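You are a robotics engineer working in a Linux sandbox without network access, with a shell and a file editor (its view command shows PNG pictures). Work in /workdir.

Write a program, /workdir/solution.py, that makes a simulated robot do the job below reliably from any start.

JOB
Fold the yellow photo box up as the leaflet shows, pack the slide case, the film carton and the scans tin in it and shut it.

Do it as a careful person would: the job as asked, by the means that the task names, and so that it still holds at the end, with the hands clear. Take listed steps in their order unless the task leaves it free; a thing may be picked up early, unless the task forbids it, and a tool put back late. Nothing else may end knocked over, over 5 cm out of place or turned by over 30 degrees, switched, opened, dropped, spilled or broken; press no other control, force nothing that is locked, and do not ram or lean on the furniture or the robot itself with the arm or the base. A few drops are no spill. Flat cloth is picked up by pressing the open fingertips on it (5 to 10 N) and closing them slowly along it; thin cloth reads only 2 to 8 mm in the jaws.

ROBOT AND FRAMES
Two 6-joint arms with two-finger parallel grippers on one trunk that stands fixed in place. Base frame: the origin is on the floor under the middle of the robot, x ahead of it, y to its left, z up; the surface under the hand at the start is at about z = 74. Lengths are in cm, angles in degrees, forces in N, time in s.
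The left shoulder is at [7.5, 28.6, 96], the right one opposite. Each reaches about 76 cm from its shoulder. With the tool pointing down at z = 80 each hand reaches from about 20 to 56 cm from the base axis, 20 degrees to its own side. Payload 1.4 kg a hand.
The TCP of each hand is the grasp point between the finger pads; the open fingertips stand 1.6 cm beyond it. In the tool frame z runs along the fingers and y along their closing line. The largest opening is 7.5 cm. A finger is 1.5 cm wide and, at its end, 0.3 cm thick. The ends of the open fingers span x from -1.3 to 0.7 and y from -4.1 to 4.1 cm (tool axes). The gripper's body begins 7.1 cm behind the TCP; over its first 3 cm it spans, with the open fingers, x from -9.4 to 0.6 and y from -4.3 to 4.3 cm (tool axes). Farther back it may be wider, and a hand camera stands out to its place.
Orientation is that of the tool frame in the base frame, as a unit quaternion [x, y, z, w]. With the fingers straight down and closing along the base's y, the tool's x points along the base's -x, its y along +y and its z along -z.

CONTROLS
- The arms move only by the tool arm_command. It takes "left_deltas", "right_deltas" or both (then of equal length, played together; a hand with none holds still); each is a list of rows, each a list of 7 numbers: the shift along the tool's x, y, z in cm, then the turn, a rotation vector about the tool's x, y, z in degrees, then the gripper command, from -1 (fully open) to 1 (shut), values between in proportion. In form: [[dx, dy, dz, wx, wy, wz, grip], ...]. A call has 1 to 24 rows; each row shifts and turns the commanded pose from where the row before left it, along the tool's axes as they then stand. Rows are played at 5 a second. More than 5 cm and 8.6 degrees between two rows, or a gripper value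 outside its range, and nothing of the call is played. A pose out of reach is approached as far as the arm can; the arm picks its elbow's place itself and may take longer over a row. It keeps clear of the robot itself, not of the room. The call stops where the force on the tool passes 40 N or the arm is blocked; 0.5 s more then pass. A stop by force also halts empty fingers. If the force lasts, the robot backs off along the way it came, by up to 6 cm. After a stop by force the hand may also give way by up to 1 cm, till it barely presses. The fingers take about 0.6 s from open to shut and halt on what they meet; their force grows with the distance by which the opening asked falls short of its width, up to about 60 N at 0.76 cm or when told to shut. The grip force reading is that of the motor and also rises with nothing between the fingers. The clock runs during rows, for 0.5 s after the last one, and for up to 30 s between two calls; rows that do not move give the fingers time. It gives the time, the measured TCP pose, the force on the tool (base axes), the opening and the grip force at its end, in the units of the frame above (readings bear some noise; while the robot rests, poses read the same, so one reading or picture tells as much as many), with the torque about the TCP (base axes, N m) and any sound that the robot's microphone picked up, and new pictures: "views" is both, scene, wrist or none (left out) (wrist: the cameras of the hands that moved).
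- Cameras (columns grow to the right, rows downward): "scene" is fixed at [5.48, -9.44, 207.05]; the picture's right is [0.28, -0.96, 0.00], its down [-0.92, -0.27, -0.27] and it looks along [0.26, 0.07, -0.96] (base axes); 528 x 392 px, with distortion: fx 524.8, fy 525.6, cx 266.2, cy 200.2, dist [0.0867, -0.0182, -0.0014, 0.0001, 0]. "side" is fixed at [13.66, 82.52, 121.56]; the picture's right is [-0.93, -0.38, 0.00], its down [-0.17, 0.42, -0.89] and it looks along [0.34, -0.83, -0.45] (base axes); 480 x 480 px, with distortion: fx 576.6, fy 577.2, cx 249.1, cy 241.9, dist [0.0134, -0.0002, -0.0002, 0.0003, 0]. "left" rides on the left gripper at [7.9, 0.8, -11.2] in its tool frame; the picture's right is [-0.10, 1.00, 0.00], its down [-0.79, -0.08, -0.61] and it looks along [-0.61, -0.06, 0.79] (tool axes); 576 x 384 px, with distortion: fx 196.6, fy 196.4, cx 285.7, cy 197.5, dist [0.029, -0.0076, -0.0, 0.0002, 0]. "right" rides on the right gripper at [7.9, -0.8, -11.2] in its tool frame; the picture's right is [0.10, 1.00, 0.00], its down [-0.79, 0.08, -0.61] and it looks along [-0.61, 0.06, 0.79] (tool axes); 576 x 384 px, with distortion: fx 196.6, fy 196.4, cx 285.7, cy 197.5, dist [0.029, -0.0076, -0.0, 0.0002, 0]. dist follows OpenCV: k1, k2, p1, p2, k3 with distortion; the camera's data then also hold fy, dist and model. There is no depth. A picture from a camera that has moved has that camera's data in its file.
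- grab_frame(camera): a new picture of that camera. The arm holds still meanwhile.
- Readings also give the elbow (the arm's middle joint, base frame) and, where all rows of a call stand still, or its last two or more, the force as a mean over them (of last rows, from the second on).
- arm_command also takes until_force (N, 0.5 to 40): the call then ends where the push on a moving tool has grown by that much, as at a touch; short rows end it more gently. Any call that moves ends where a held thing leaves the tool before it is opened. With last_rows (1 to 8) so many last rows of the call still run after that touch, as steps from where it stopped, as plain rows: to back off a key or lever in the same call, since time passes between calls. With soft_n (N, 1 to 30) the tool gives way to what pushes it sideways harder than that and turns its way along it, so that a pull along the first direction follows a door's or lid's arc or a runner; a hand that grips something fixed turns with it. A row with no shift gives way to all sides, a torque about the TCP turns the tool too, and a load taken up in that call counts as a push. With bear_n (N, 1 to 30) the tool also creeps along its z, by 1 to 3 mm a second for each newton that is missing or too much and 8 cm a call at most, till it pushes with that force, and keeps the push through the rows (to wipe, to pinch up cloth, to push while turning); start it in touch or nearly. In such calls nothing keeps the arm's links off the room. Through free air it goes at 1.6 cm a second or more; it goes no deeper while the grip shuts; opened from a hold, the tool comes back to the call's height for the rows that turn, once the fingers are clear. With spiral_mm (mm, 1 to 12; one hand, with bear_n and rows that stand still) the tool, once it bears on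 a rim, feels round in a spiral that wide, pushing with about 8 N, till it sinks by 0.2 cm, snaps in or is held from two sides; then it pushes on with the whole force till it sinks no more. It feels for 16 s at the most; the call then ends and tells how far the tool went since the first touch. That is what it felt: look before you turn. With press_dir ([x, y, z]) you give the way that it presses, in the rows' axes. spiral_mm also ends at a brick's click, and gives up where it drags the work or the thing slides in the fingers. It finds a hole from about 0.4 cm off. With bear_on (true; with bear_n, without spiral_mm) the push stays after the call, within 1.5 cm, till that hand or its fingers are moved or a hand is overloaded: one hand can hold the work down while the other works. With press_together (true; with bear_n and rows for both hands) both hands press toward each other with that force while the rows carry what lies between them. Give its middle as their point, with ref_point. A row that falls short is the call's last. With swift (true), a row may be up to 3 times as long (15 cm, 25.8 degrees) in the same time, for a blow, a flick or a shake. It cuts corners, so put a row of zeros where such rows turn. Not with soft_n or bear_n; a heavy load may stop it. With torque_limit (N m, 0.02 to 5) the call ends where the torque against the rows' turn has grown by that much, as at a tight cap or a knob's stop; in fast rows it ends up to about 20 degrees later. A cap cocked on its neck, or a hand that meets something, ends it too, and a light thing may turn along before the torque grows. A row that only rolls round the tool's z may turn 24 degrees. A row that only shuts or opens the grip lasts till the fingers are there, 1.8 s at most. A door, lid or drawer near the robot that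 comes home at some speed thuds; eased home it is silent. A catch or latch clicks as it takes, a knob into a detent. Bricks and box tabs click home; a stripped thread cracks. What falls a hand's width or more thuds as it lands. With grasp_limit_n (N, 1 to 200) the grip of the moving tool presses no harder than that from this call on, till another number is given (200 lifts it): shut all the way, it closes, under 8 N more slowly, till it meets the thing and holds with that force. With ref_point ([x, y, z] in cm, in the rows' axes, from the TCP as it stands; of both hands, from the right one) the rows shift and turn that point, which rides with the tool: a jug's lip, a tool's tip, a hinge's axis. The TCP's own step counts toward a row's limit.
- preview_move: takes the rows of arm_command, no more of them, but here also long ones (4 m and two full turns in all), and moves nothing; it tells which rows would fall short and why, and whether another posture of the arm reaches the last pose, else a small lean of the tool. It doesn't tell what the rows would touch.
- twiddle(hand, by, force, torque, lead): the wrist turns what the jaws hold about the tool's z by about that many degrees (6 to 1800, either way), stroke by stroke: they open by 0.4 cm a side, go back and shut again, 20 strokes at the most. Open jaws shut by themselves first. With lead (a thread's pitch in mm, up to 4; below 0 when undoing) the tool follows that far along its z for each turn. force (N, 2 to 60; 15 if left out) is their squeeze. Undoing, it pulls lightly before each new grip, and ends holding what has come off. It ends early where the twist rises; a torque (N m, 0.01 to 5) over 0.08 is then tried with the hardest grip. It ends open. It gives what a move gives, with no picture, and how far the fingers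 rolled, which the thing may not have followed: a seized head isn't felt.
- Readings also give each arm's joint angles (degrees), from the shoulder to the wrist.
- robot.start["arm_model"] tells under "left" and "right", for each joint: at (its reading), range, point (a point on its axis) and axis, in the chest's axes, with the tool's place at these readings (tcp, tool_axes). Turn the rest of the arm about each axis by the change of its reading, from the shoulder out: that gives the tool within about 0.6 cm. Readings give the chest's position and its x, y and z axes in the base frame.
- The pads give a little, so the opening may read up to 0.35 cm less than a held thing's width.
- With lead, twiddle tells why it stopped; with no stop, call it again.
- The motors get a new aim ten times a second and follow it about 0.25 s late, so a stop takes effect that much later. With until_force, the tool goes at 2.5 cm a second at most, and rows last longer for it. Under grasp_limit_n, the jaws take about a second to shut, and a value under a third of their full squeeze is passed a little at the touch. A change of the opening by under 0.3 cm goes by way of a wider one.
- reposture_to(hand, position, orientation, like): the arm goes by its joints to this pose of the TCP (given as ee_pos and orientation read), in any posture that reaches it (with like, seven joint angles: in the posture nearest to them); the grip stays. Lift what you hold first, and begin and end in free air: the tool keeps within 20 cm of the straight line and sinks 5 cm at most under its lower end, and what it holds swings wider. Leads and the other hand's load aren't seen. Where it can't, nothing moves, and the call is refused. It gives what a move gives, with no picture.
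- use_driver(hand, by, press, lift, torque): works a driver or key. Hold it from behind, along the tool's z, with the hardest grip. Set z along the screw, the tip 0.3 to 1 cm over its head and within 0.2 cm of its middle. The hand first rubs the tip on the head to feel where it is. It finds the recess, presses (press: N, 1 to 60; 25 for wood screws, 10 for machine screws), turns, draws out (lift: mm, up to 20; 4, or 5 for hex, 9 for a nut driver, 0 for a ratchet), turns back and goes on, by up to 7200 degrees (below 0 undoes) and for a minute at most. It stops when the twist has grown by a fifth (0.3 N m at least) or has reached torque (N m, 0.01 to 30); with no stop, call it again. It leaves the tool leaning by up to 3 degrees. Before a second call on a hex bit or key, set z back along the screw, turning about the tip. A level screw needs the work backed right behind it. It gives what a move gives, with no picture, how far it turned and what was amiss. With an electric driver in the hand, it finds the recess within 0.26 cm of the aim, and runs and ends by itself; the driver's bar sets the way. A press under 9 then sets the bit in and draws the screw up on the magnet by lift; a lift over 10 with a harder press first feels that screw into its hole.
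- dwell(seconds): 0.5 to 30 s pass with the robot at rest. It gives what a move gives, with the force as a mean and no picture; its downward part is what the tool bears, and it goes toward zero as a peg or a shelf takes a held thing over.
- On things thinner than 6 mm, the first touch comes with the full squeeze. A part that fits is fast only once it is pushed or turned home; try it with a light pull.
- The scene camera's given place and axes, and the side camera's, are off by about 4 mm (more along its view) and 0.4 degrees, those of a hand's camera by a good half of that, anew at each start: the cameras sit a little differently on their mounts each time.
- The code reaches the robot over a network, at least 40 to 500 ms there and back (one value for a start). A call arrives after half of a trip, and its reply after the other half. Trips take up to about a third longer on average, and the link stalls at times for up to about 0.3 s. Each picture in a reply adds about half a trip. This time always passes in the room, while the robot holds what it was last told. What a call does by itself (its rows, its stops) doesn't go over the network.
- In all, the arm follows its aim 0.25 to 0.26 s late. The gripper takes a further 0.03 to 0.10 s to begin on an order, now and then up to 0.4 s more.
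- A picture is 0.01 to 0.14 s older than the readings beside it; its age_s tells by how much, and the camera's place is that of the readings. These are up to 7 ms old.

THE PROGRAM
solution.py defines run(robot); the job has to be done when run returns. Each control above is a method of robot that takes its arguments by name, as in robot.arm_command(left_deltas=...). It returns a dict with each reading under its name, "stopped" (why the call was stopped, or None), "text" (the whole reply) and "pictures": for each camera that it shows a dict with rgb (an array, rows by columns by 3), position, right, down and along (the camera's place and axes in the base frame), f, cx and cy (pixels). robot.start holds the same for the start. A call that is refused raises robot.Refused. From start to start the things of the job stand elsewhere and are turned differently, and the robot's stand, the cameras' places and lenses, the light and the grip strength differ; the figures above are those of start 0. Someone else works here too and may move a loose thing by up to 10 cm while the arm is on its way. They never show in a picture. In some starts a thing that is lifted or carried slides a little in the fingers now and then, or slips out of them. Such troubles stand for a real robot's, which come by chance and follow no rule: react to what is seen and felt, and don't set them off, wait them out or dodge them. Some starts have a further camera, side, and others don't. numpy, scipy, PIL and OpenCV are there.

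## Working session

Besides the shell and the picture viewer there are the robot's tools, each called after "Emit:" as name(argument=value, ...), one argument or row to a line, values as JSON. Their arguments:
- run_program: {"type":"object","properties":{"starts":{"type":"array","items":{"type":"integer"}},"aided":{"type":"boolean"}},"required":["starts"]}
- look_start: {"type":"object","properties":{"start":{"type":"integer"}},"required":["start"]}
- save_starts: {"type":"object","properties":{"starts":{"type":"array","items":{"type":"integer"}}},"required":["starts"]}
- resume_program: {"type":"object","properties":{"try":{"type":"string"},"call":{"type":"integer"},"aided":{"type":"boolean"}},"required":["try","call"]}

Start 0 reads:
time_s: 0.0
left_ee_pos: [26.46, 6.64, 97.76]
left_orientation: [0.004, 1.0, -0.005, 0.0]
left_contact_force: [-0.3, -0.1, 0.1]
left_wrist_torque: [-0.03, 0.04, 0.02]
left_finger_gap: 7.5
left_grip_force: 0.2
left_joint angles: [43.1, 14.9, 0.0, 88.3, 76.5, 89.5, 42.5]
left_elbow: [12.4, 23.99, 121.5]
right_ee_pos: [28.75, -16.95, 99.47]
right_orientation: [-0.004, 1.0, 0.005, 0.002]
right_contact_force: [-0.1, 0.0, 0.5]
right_wrist_torque: [0.0, 0.02, -0.01]
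right_finger_gap: 7.5
right_grip_force: 0.0
right_joint angles: [25.4, 6.0, 0.0, 94.9, 78.7, 89.5, 24.9]
right_elbow: [10.29, -27.9, 122.29]
chest position: [-0.0, 0.0, 95.99]
chest axes: [[1.0, 0.0, 0.0], [0.0, 1.0, 0.0], [0.0, 0.0, 1.0]]
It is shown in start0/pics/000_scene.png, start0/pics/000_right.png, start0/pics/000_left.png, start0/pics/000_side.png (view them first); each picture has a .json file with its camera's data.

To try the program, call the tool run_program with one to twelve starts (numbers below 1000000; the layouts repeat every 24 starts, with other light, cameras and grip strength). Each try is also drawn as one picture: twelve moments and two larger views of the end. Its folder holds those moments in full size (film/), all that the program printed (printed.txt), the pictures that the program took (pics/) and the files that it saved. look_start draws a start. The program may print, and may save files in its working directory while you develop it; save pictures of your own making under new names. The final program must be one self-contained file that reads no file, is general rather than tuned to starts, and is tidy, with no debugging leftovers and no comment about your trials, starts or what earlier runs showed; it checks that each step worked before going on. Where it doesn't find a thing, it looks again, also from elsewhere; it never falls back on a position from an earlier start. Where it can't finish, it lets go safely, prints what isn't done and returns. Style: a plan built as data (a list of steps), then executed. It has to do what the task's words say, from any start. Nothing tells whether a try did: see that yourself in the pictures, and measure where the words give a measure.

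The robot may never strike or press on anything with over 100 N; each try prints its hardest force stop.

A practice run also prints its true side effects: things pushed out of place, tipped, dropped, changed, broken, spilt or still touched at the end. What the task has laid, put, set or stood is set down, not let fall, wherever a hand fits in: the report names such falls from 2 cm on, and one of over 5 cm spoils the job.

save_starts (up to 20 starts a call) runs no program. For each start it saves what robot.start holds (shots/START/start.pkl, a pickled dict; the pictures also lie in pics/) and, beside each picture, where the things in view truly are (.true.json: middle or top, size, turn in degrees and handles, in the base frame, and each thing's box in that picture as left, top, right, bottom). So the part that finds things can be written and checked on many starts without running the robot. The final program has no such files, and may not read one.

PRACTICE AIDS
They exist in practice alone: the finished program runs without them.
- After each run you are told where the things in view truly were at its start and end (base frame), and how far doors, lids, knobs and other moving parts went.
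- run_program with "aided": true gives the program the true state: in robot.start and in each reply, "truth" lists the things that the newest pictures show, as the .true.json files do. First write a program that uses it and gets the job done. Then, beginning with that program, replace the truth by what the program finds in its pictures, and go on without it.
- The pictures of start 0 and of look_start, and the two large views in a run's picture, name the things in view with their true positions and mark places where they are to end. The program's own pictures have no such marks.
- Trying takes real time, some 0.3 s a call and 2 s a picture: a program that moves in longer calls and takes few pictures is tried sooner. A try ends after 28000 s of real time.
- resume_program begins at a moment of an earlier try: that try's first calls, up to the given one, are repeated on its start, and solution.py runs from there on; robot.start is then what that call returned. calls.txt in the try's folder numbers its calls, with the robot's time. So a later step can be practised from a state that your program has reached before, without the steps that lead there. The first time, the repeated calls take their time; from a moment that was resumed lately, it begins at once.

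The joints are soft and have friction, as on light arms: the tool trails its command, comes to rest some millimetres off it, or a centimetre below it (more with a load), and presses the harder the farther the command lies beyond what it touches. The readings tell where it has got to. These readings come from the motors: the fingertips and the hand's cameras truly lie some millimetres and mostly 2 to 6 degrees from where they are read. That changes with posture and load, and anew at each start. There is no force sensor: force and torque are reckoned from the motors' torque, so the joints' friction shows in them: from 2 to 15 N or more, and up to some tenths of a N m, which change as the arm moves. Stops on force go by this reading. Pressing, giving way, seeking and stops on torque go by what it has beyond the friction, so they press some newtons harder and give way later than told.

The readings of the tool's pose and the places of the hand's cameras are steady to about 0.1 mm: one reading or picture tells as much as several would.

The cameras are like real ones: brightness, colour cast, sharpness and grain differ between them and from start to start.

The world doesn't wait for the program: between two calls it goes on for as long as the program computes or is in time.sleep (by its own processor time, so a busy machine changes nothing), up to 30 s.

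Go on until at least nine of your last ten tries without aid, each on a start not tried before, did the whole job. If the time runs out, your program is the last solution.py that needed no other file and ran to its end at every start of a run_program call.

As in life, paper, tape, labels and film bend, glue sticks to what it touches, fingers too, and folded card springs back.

```bash
cd /workdir; ls -laR . | head -60; for f in start0/pics/*.json; do echo $f; cat $f; echo; done; nproc; free -g; python3 -V
```

```text
.:
total 16
drwxr-xr-x  4 agent agent 4096 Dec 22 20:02 .
drwxr-xr-x 22 root  root  4096 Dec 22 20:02 ..
drwxr-xr-x  2 agent agent 4096 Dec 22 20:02 pics
drwxr-xr-x  3 agent agent 4096 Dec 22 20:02 start0

./pics:
total 8
drwxr-xr-x 2 agent agent 4096 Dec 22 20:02 .
drwxr-xr-x 4 agent agent 4096 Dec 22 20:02 ..

./start0:
total 12
drwxr-xr-x 3 agent agent 4096 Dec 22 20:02 .
drwxr-xr-x 4 agent agent 4096 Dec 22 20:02 ..
drwxr-xr-x 2 agent agent 4096 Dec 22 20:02 pics

./start0/pics:
total 1260
drwxr-xr-x 2 agent agent   4096 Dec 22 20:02 .
drwxr-xr-x 3 agent agent   4096 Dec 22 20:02 ..
-rw-r--r-- 1 agent agent    270 Jan  1  1970 000_left.json
-rw-r--r-- 1 agent agent 267637 Jan  1  1970 000_left.png
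-rw-r--r-- 1 agent agent    271 Jan  1  1970 000_right.json
-rw-r--r-- 1 agent agent 280597 Jan  1  1970 000_right.png
-rw-r--r-- 1 agent agent    273 Jan  1  1970 000_scene.json
-rw-r--r-- 1 agent agent 325753 Jan  1  1970 000_scene.png
-rw-r--r-- 1 agent agent    275 Jan  1  1970 000_side.json
-rw-r--r-- 1 agent agent 383863 Jan  1  1970 000_side.png
start0/pics/000_left.json
{"position": [18.55, 7.65, 108.94], "right": [0.1069, 0.9942, -0.0113], "down": [0.787, -0.0778, 0.612], "along": [0.6076, -0.0743, -0.7908], "f": 196.6, "cx": 285.7, "cy": 197.5, "fy": 196.4, "dist": [0.029, -0.0076, -0.0, 0.0002, 0], "model": "radial", "age_s": 0.039}
start0/pics/000_right.json
{"position": [20.84, -18.06, 110.61], "right": [-0.106, 0.9944, 0.0094], "down": [0.7849, 0.0779, 0.6147], "along": [0.6104, 0.0726, -0.7888], "f": 196.6, "cx": 285.7, "cy": 197.5, "fy": 196.4, "dist": [0.029, -0.0076, -0.0, 0.0002, 0], "model": "radial", "age_s": 0.026}
start0/pics/000_scene.json
{"position": [5.48, -9.44, 207.05], "right": [0.2816, -0.9595, 0.0], "down": [-0.9249, -0.2715, -0.2663], "along": [0.2555, 0.075, -0.9639], "f": 524.8, "cx": 266.2, "cy": 200.2, "fy": 525.6, "dist": [0.0867, -0.0182, -0.0014, 0.0001, 0], "model": "radial", "age_s": 0.046}
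start0/pics/000_side.json
{"position": [13.66, 82.52, 121.56], "right": [-0.9259, -0.3778, 0.0], "down": [-0.1696, 0.4156, -0.8936], "along": [0.3376, -0.8274, -0.4488], "f": 576.6, "cx": 249.1, "cy": 241.9, "fy": 577.2, "dist": [0.0134, -0.0002, -0.0002, 0.0003, 0], "model": "radial", "age_s": 0.05}
2
               total        used        free      shared  buff/cache   available
Mem:               3           0           3           0           0           3
Swap:              0           0           0
Python 3.13.15
```

View /workdir/start0/pics/000_scene.png

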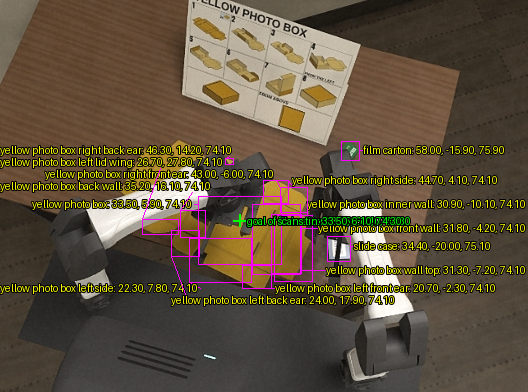

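View /workdir/start0/pics/000_side.png

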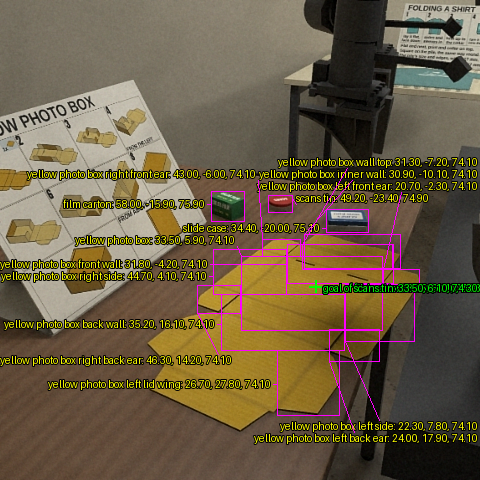

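View /workdir/start0/pics/000_left.png

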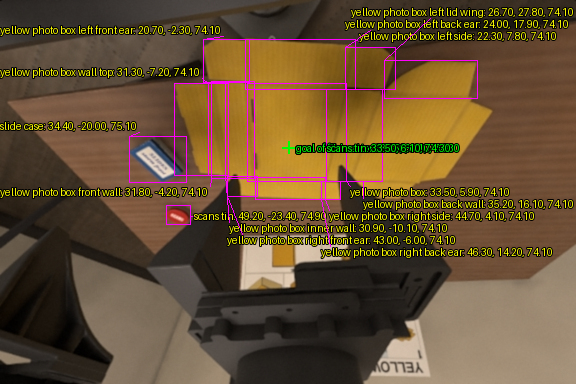

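View /workdir/start0/pics/000_right.png

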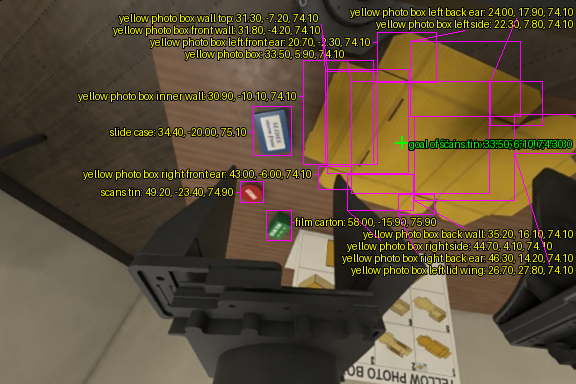

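Emit:
save_starts(
  starts=[0,1,2,3,4,5,6,7,8,9,10,11,12,13,14,15,16,17,18,19],
)

```text
shots/0: start.pkl, pics/000_scene.true.json, pics/000_right.true.json, pics/000_left.true.json, pics/000_side.true.json
shots/1: start.pkl, pics/000_scene.true.json, pics/000_right.true.json, pics/000_left.true.json, pics/000_side.true.json
shots/2: start.pkl, pics/000_scene.true.json, pics/000_right.true.json, pics/000_left.true.json, pics/000_side.true.json
shots/3: start.pkl, pics/000_scene.true.json, pics/000_right.true.json, pics/000_left.true.json, pics/000_side.true.json
shots/4: start.pkl, pics/000_scene.true.json, pics/000_right.true.json, pics/000_left.true.json, pics/000_side.true.json
shots/5: start.pkl, pics/000_scene.true.json, pics/000_right.true.json, pics/000_left.true.json, pics/000_side.true.json
shots/6: start.pkl, pics/000_scene.true.json, pics/000_right.true.json, pics/000_left.true.json, pics/000_side.true.json
shots/7: start.pkl, pics/000_scene.true.json, pics/000_right.true.json, pics/000_left.true.json, pics/000_side.true.json
shots/8: start.pkl, pics/000_scene.true.json, pics/000_right.true.json, pics/000_left.true.json, pics/000_side.true.json
shots/9: start.pkl, pics/000_scene.true.json, pics/000_right.true.json, pics/000_left.true.json, pics/000_side.true.json
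shots/10: start.pkl, pics/000_scene.true.json, pics/000_right.true.json, pics/000_left.true.json, pics/000_side.true.json
shots/11: start.pkl, pics/000_scene.true.json, pics/000_right.true.json, pics/000_left.true.json, pics/000_side.true.json
shots/12: start.pkl, pics/000_scene.true.json, pics/000_right.true.json, pics/000_left.true.json, pics/000_side.true.json
shots/13: start.pkl, pics/000_scene.true.json, pics/000_right.true.json, pics/000_left.true.json, pics/000_side.true.json
shots/14: start.pkl, pics/000_scene.true.json, pics/000_right.true.json, pics/000_left.true.json, pics/000_side.true.json
shots/15: start.pkl, pics/000_scene.true.json, pics/000_right.true.json, pics/000_left.true.json, pics/000_side.true.json
shots/16: start.pkl, pics/000_scene.true.json, pics/000_right.true.json, pics/000_left.true.json, pics/000_side.true.json
shots/17: start.pkl, pics/000_scene.true.json, pics/000_right.true.json, pics/000_left.true.json, pics/000_side.true.json
shots/18: start.pkl, pics/000_scene.true.json, pics/000_right.true.json, pics/000_left.true.json, pics/000_side.true.json
shots/19: start.pkl, pics/000_scene.true.json, pics/000_right.true.json, pics/000_left.true.json, pics/000_side.true.json
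```

Emit:
save_starts(
  starts=[20,21,22,23],
)

```text
shots/20: start.pkl, pics/000_scene.true.json, pics/000_right.true.json, pics/000_left.true.json, pics/000_side.true.json
shots/21: start.pkl, pics/000_scene.true.json, pics/000_right.true.json, pics/000_left.true.json, pics/000_side.true.json
shots/22: start.pkl, pics/000_scene.true.json, pics/000_right.true.json, pics/000_left.true.json, pics/000_side.true.json
shots/23: start.pkl, pics/000_scene.true.json, pics/000_right.true.json, pics/000_left.true.json, pics/000_side.true.json
```

```bash
cd /workdir; ls shots/0 shots/0/pics; for c in scene left; do cat shots/0/pics/000_$c.true.json; echo; done; python3 -c "
import pickle
s=pickle.load(open('shots/0/start.pkl','rb'))
for k,v in s.items():
    if k!='pictures': print(k,':',v)
for k,v in s['pictures'].items():
    print(k,{a:(b if a!='rgb' else b.shape) for a,b in v.items()})
"; pip list 2>/dev/null
```

```text
shots/0:
pics
start.pkl

shots/0/pics:
000_left.json
000_left.png
000_left.true.json
000_right.json
000_right.png
000_right.true.json
000_scene.json
000_scene.png
000_scene.true.json
000_side.json
000_side.png
000_side.true.json
{"time_s": 0.0, "things": [{"name": "yellow photo box", "centre": [33.5, 5.9, 74.1], "size": [17.3, 15.3, 0.3], "yaw": -9.0, "tilt": 0, "foot_top_z": [74.0, 74.3], "box": [198, 196, 281, 264]}, {"name": "slide case", "centre": [34.4, -20.0, 75.1], "size": [7.5, 5.5, 2.2], "yaw": 19.0, "tilt": 0, "foot_top_z": [74.0, 76.2], "box": [327, 236, 350, 261]}, {"name": "yellow photo box inside", "top": [33.5, 6.1, 74.3], "size": [14.6, 11.6], "yaw": -9.0}, {"name": "film carton", "centre": [58.0, -15.9, 75.9], "size": [6.0, 3.8, 3.8], "yaw": 160.0, "tilt": 0, "foot_top_z": [74.0, 77.8], "box": [341, 141, 359, 160]}, {"name": "scans tin",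 "centre": [49.2, -23.4, 74.9], "size": [5.0, 5.0, 1.9], "yaw": 42.0, "tilt": 0, "foot_top_z": [74.0, 75.9]}, {"name": "yellow photo box left side", "centre": [22.3, 7.8, 74.1], "moves": "turns", "axis": [0.16, 0.99, 0.0], "pivot": [25.0, 7.3, 74.1], "now": -0.0, "shut_open": [90.0, 0.0], "box": [189, 238, 251, 282]}, {"name": "yellow photo box left front ear", "centre": [20.7, -2.3, 74.1], "handles": [[21.4, -4.7, 74.1]], "moves": "turns", "axis": [-0.99, 0.16, 0.0], "pivot": [21.1, 0.6, 74.1], "now": -0.0, "shut_open": [90.0, 0.0], "box": [242, 265, 271, 288]}, {"name": "yellow photo box front wall", "centre": [31.8, -4.2, 74.1], "moves": "turns", "axis": [-0.99, 0.16, 0.0], "pivot": [32.3, -1.6, 74.1], "now": -0.0, "shut_open": [90.0, 0.0], "box": [252, 204, 300, 274]}, {"name": "yellow photo box inner wall", "centre": [30.9, -10.1, 74.1], "handles": [[30.6, -11.9, 74.1]], "moves": "turns", "axis": [-0.99, 0.16, 0.0], "pivot": [31.3, -7.5, 74.1], "now": -0.0, "shut_open": [90.0, 0.0], "box": [274, 215, 312, 281]}, {"name": "yellow photo box left back ear", "centre": [24.0, 17.9, 74.1], "handles": [[25.4, 20.0, 74.1]], "moves": "turns", "axis": [0.99, -0.16, 0.0], "pivot": [23.5, 15.0, 74.1], "now": 0.0, "shut_open": [90.0, 0.0], "box": [171, 230, 199, 256]}, {"name": "yellow photo box back wall", "centre": [35.2, 16.1, 74.1], "moves": "turns", "axis": [0.99, -0.16, 0.0], "pivot": [34.7, 13.5, 74.1], "now": -0.0, "shut_open": [90.0, 0.0], "box": [180, 210, 205, 237]}, {"name": "yellow photo box wall top", "centre": [31.3, -7.2, 74.1], "moves": "turns", "axis": [-0.99, 0.16, 0.0], "pivot": [31.4, -6.8, 74.1], "now": -0.0, "shut_open": [90.0, 0.0], "box": [271, 214, 301, 273]}, {"name": "yellow photo box right side", "centre": [44.7, 4.1, 74.1], "moves": "turns", "axis":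 [-0.16, -0.99, 0.0], "pivot": [42.0, 4.5, 74.1], "now": -0.0, "shut_open": [90.0, 0.0], "box": [263, 180, 288, 203]}, {"name": "yellow photo box right front ear", "centre": [43.0, -6.0, 74.1], "handles": [[42.2, -8.2, 74.1]], "moves": "turns", "axis": [-0.99, 0.16, 0.0], "pivot": [43.5, -3.1, 74.1], "now": -0.0, "shut_open": [90.0, 0.0], "box": [280, 187, 307, 212]}, {"name": "yellow photo box right back ear", "centre": [46.3, 14.2, 74.1], "handles": [[46.3, 16.5, 74.1]], "moves": "turns", "axis": [0.99, -0.16, 0.0], "pivot": [45.9, 11.3, 74.1], "now": 0.0, "shut_open": [90.0, 0.0], "box": [225, 158, 233, 164]}, {"name": "yellow photo box left lid wing", "centre": [26.7, 27.8, 74.1], "handles": [[25.3, 29.3, 74.1]], "moves": "turns", "axis": [0.16, 0.99, 0.0], "pivot": [28.7, 27.1, 74.1], "now": 0.0, "shut_open": [90.0, 0.0], "box": [142, 219, 178, 234]}]}
{"time_s": 0.0, "things": [{"name": "yellow photo box", "centre": [33.5, 5.9, 74.1], "size": [17.3, 15.3, 0.3], "yaw": -9.0, "tilt": 0, "foot_top_z": [74.0, 74.3], "box": [247, 83, 346, 181]}, {"name": "slide case", "centre": [34.4, -20.0, 75.1], "size": [7.5, 5.5, 2.2], "yaw": 19.0, "tilt": 0, "foot_top_z": [74.0, 76.2], "box": [129, 136, 186, 182]}, {"name": "yellow photo box inside", "top": [33.5, 6.1, 74.3], "size": [14.6, 11.6], "yaw": -9.0}, {"name": "film carton", "centre": [58.0, -15.9, 75.9], "size": [6.0, 3.8, 3.8], "yaw": 160.0, "tilt": 0, "foot_top_z": [74.0, 77.8]}, {"name": "scans tin", "centre": [49.2, -23.4, 74.9], "size": [5.0, 5.0, 1.9], "yaw": 42.0, "tilt": 0, "foot_top_z": [74.0, 75.9], "box": [166, 205, 190, 224]}, {"name": "yellow photo box left side", "centre": [22.3, 7.8, 74.1], "moves": "turns", "axis": [0.16, 0.99, 0.0], "pivot": [25.0, 7.3, 74.1], "now": -0.0, "shut_open": [90.0, 0.0], "box":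 [245, 39, 355, 89]}, {"name": "yellow photo box left front ear", "centre": [20.7, -2.3, 74.1], "handles": [[21.4, -4.7, 74.1]], "moves": "turns", "axis": [-0.99, 0.16, 0.0], "pivot": [21.1, 0.6, 74.1], "now": -0.0, "shut_open": [90.0, 0.0], "box": [203, 39, 249, 82]}, {"name": "yellow photo box front wall", "centre": [31.8, -4.2, 74.1], "moves": "turns", "axis": [-0.99, 0.16, 0.0], "pivot": [32.3, -1.6, 74.1], "now": -0.0, "shut_open": [90.0, 0.0], "box": [211, 81, 254, 178]}, {"name": "yellow photo box inner wall", "centre": [30.9, -10.1, 74.1], "handles": [[30.6, -11.9, 74.1]], "moves": "turns", "axis": [-0.99, 0.16, 0.0], "pivot": [31.3, -7.5, 74.1], "now": -0.0, "shut_open": [90.0, 0.0], "box": [174, 83, 225, 175]}, {"name": "yellow photo box left back ear", "centre": [24.0, 17.9, 74.1], "handles": [[25.4, 20.0, 74.1]], "moves": "turns", "axis": [0.99, -0.16, 0.0], "pivot": [23.5, 15.0, 74.1], "now": 0.0, "shut_open": [90.0, 0.0], "box": [345, 47, 395, 89]}, {"name": "yellow photo box back wall", "centre": [35.2, 16.1, 74.1], "moves": "turns", "axis": [0.99, -0.16, 0.0], "pivot": [34.7, 13.5, 74.1], "now": -0.0, "shut_open": [90.0, 0.0], "box": [326, 89, 382, 181]}, {"name": "yellow photo box wall top", "centre": [31.3, -7.2, 74.1], "moves": "turns", "axis": [-0.99, 0.16, 0.0], "pivot": [31.4, -6.8, 74.1], "now": -0.0, "shut_open": [90.0, 0.0], "box": [208, 83, 228, 175]}, {"name": "yellow photo box right side", "centre": [44.7, 4.1, 74.1], "moves": "turns", "axis": [-0.16, -0.99, 0.0], "pivot": [42.0, 4.5, 74.1], "now": -0.0, "shut_open": [90.0, 0.0], "box": [255, 177, 325, 199]}, {"name": "yellow photo box right front ear", "centre": [43.0, -6.0, 74.1], "handles": [[42.2, -8.2, 74.1]], "moves": "turns", "axis": [-0.99, 0.16, 0.0], "pivot": [43.5, -3.1, 74.1], "now":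 -0.0, "shut_open": [90.0, 0.0], "box": [227, 176, 257, 196]}, {"name": "yellow photo box right back ear", "centre": [46.3, 14.2, 74.1], "handles": [[46.3, 16.5, 74.1]], "moves": "turns", "axis": [0.99, -0.16, 0.0], "pivot": [45.9, 11.3, 74.1], "now": 0.0, "shut_open": [90.0, 0.0], "box": [321, 181, 340, 199]}, {"name": "yellow photo box left lid wing", "centre": [26.7, 27.8, 74.1], "handles": [[25.3, 29.3, 74.1]], "moves": "turns", "axis": [0.16, 0.99, 0.0], "pivot": [28.7, 27.1, 74.1], "now": 0.0, "shut_open": [90.0, 0.0], "box": [384, 60, 477, 98]}]}
stopped : None
text : time_s: 0.0
left_ee_pos: [26.46, 6.64, 97.76]
left_orientation: [0.004, 1.0, -0.005, 0.0]
left_contact_force: [-0.3, -0.1, 0.1]
left_wrist_torque: [-0.03, 0.04, 0.02]
left_finger_gap: 7.5
left_grip_force: 0.2
left_joint angles: [43.1, 14.9, 0.0, 88.3, 76.5, 89.5, 42.5]
left_elbow: [12.4, 23.99, 121.5]
right_ee_pos: [28.75, -16.95, 99.47]
right_orientation: [-0.004, 1.0, 0.005, 0.002]
right_contact_force: [-0.1, 0.0, 0.5]
right_wrist_torque: [0.0, 0.02, -0.01]
right_finger_gap: 7.5
right_grip_force: 0.0
right_joint angles: [25.4, 6.0, 0.0, 94.9, 78.7, 89.5, 24.9]
right_elbow: [10.29, -27.9, 122.29]
chest position: [-0.0, 0.0, 95.99]
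chest axes: [[1.0, 0.0, 0.0], [0.0, 1.0, 0.0], [0.0, 0.0, 1.0]]
time_s : 0.0
left_ee_pos : [26.46, 6.64, 97.76]
left_orientation : [0.004, 1.0, -0.005, 0.0]
left_contact_force : [-0.3, -0.1, 0.1]
left_wrist_torque : [-0.03, 0.04, 0.02]
left_finger_gap : 7.5
left_grip_force : 0.2
left_joint angles : [43.1, 14.9, 0.0, 88.3, 76.5, 89.5, 42.5]
left_elbow : [12.4, 23.99, 121.5]
right_ee_pos : [28.75, -16.95, 99.47]
right_orientation : [-0.004, 1.0, 0.005, 0.002]
right_contact_force : [-0.1, 0.0, 0.5]
right_wrist_torque : [0.0, 0.02, -0.01]
right_finger_gap : 7.5
right_grip_force : 0.0
right_joint angles : [25.4, 6.0, 0.0, 94.9, 78.7, 89.5, 24.9]
right_elbow : [10.29, -27.9, 122.29]
chest position : [-0.0, 0.0, 95.99]
chest axes : [[1.0, 0.0, 0.0], [0.0, 1.0, 0.0], [0.0, 0.0, 1.0]]
arm_model : {'left': {'at': [43.07, 14.89, 0.0, 88.28, 76.46, 89.55, 42.53], 'range': [[-148.0, 173.0], [-88.0, 118.0], [0.0, 0.0], [2.0, 175.0], [-88.0, 88.0], [2.0, 178.0], [-118.0, 118.0]], 'point': [[6.0, 30.0, -4.09], [7.46, 28.63, 0.0], [7.46, 28.63, 0.0], [12.41, 24.0, 25.51], [30.84, 6.78, 25.78], [33.76, 4.05, 18.4], [30.88, 6.71, 14.85]], 'axis': [[0.0, 0.0, -1.0], [0.6828, 0.7306, 0.0], [0.0, 0.0, 0.0], [0.6828, 0.7306, 0.0], [0.6828, 0.7306, 0.0], [0.7305, -0.6828, 0.0065], [0.0007, 0.0102, 0.9999]], 'slides': [False, False, False, False, False, False, False], 'tcp': [26.47, 6.62, 1.75], 'tool_axes': [[-1.0, 0.0093, 0.0006], [0.0093, 0.9999, -0.0102], [-0.0007, -0.0102, -0.9999]]}, 'right': {'at': [25.44, 6.05, 0.0, 94.88, 78.65, 89.52, 24.92], 'range': [[-148.0, 173.0], [-88.0, 118.0], [0.0, 0.0], [2.0, 175.0], [-88.0, 88.0], [2.0, 178.0], [-118.0, 118.0]], 'point': [[6.0, -30.0, -4.09], [7.8, -29.14, 0.0], [7.8, -29.14, 0.0], [10.32, -27.94, 26.25], [33.07, -17.12, 27.5], [36.68, -15.4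, 20.13], [33.13, -17.06, 16.57]], 'axis': [[0.0, 0.0, 1.0], [-0.4296, 0.903, 0.0], [0.0, 0.0, 0.0], [-0.4296, 0.903, 0.0], [-0.4296, 0.903, 0.0], [-0.903, -0.4296, -0.0073], [0.003, 0.0107, -0.9999]], 'slides': [False, False, False, False, False, False, False], 'tcp': [28.77, -16.96, 3.46], 'tool_axes': [[-1.0, -0.0091, -0.0031], [-0.0091, 0.9999, 0.0107], [0.003, 0.0107, -0.9999]]}}
scene {'position': array([  5.48,  -9.44, 207.05]), 'right': array([ 0.2816, -0.9595,  0.    ]), 'down': array([-0.9249, -0.2715, -0.2663]), 'along': array([ 0.2555,  0.075 , -0.9639]), 'f': 524.8, 'cx': 266.2, 'cy': 200.2, 'fy': 525.6, 'dist': array([ 0.0867, -0.0182, -0.0014,  0.0001,  0.    ]), 'model': 'radial', 'age_s': 0.046, 'rgb': (392, 528, 3)}
right {'position': array([ 20.84, -18.06, 110.61]), 'right': array([-0.106 ,  0.9944,  0.0094]), 'down': array([0.7849, 0.0779, 0.6147]), 'along': array([ 0.6104,  0.0726, -0.7888]), 'f': 196.6, 'cx': 285.7, 'cy': 197.5, 'fy': 196.4, 'dist': array([ 0.029 , -0.0076, -0.    ,  0.0002,  0.    ]), 'model': 'radial', 'age_s': 0.026, 'rgb': (384, 576, 3)}
left {'position': array([ 18.55,   7.65, 108.94]), 'right': array([ 0.1069,  0.9942, -0.0113]), 'down': array([ 0.787 , -0.0778,  0.612 ]), 'along': array([ 0.6076, -0.0743, -0.7908]), 'f': 196.6, 'cx': 285.7, 'cy': 197.5, 'fy': 196.4, 'dist': array([ 0.029 , -0.0076, -0.    ,  0.0002,  0.    ]), 'model': 'radial', 'age_s': 0.039, 'rgb': (384, 576, 3)}
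side {'position': array([ 13.66,  82.52, 121.56]), 'right': array([-0.9259, -0.3778,  0.    ]), 'down': array([-0.1696,  0.4156, -0.8936]), 'along': array([ 0.3376, -0.8274, -0.4488]), 'f': 576.6, 'cx': 249.1, 'cy': 241.9, 'fy': 577.2, 'dist': array([ 0.0134, -0.0002, -0.0002,  0.0003,  0.    ]), 'model': 'radial', 'age_s': 0.05, 'rgb': (480, 480, 3)}
```

```bash
cd /workdir; python3 -c "
import numpy, scipy, cv2, PIL
print(numpy.__version__, scipy.__version__, cv2.__version__, PIL.__version__)
try:
    import matplotlib; print('mpl')
except Exception as e: print(e)
try:
    import mujoco; print('mujoco')
except Exception as e: print(e)
"
mkdir -p v
python3 -c "
import pickle, numpy as np, cv2
def L(i): return pickle.load(open(f'shots/{i}/start.pkl','rb'))
for k in range(4):
    ims=[L(i)['pictures']['scene']['rgb'] for i in range(k*6,k*6+6)]
    m=np.vstack([np.hstack(ims[:3]),np.hstack(ims[3:])])
    cv2.imwrite(f'v/scene{k}.png',m[...,::-1])
"

```

```text
2.3.5 1.16.1 4.12.0 12.3.0
No module named 'matplotlib'
mujoco
```

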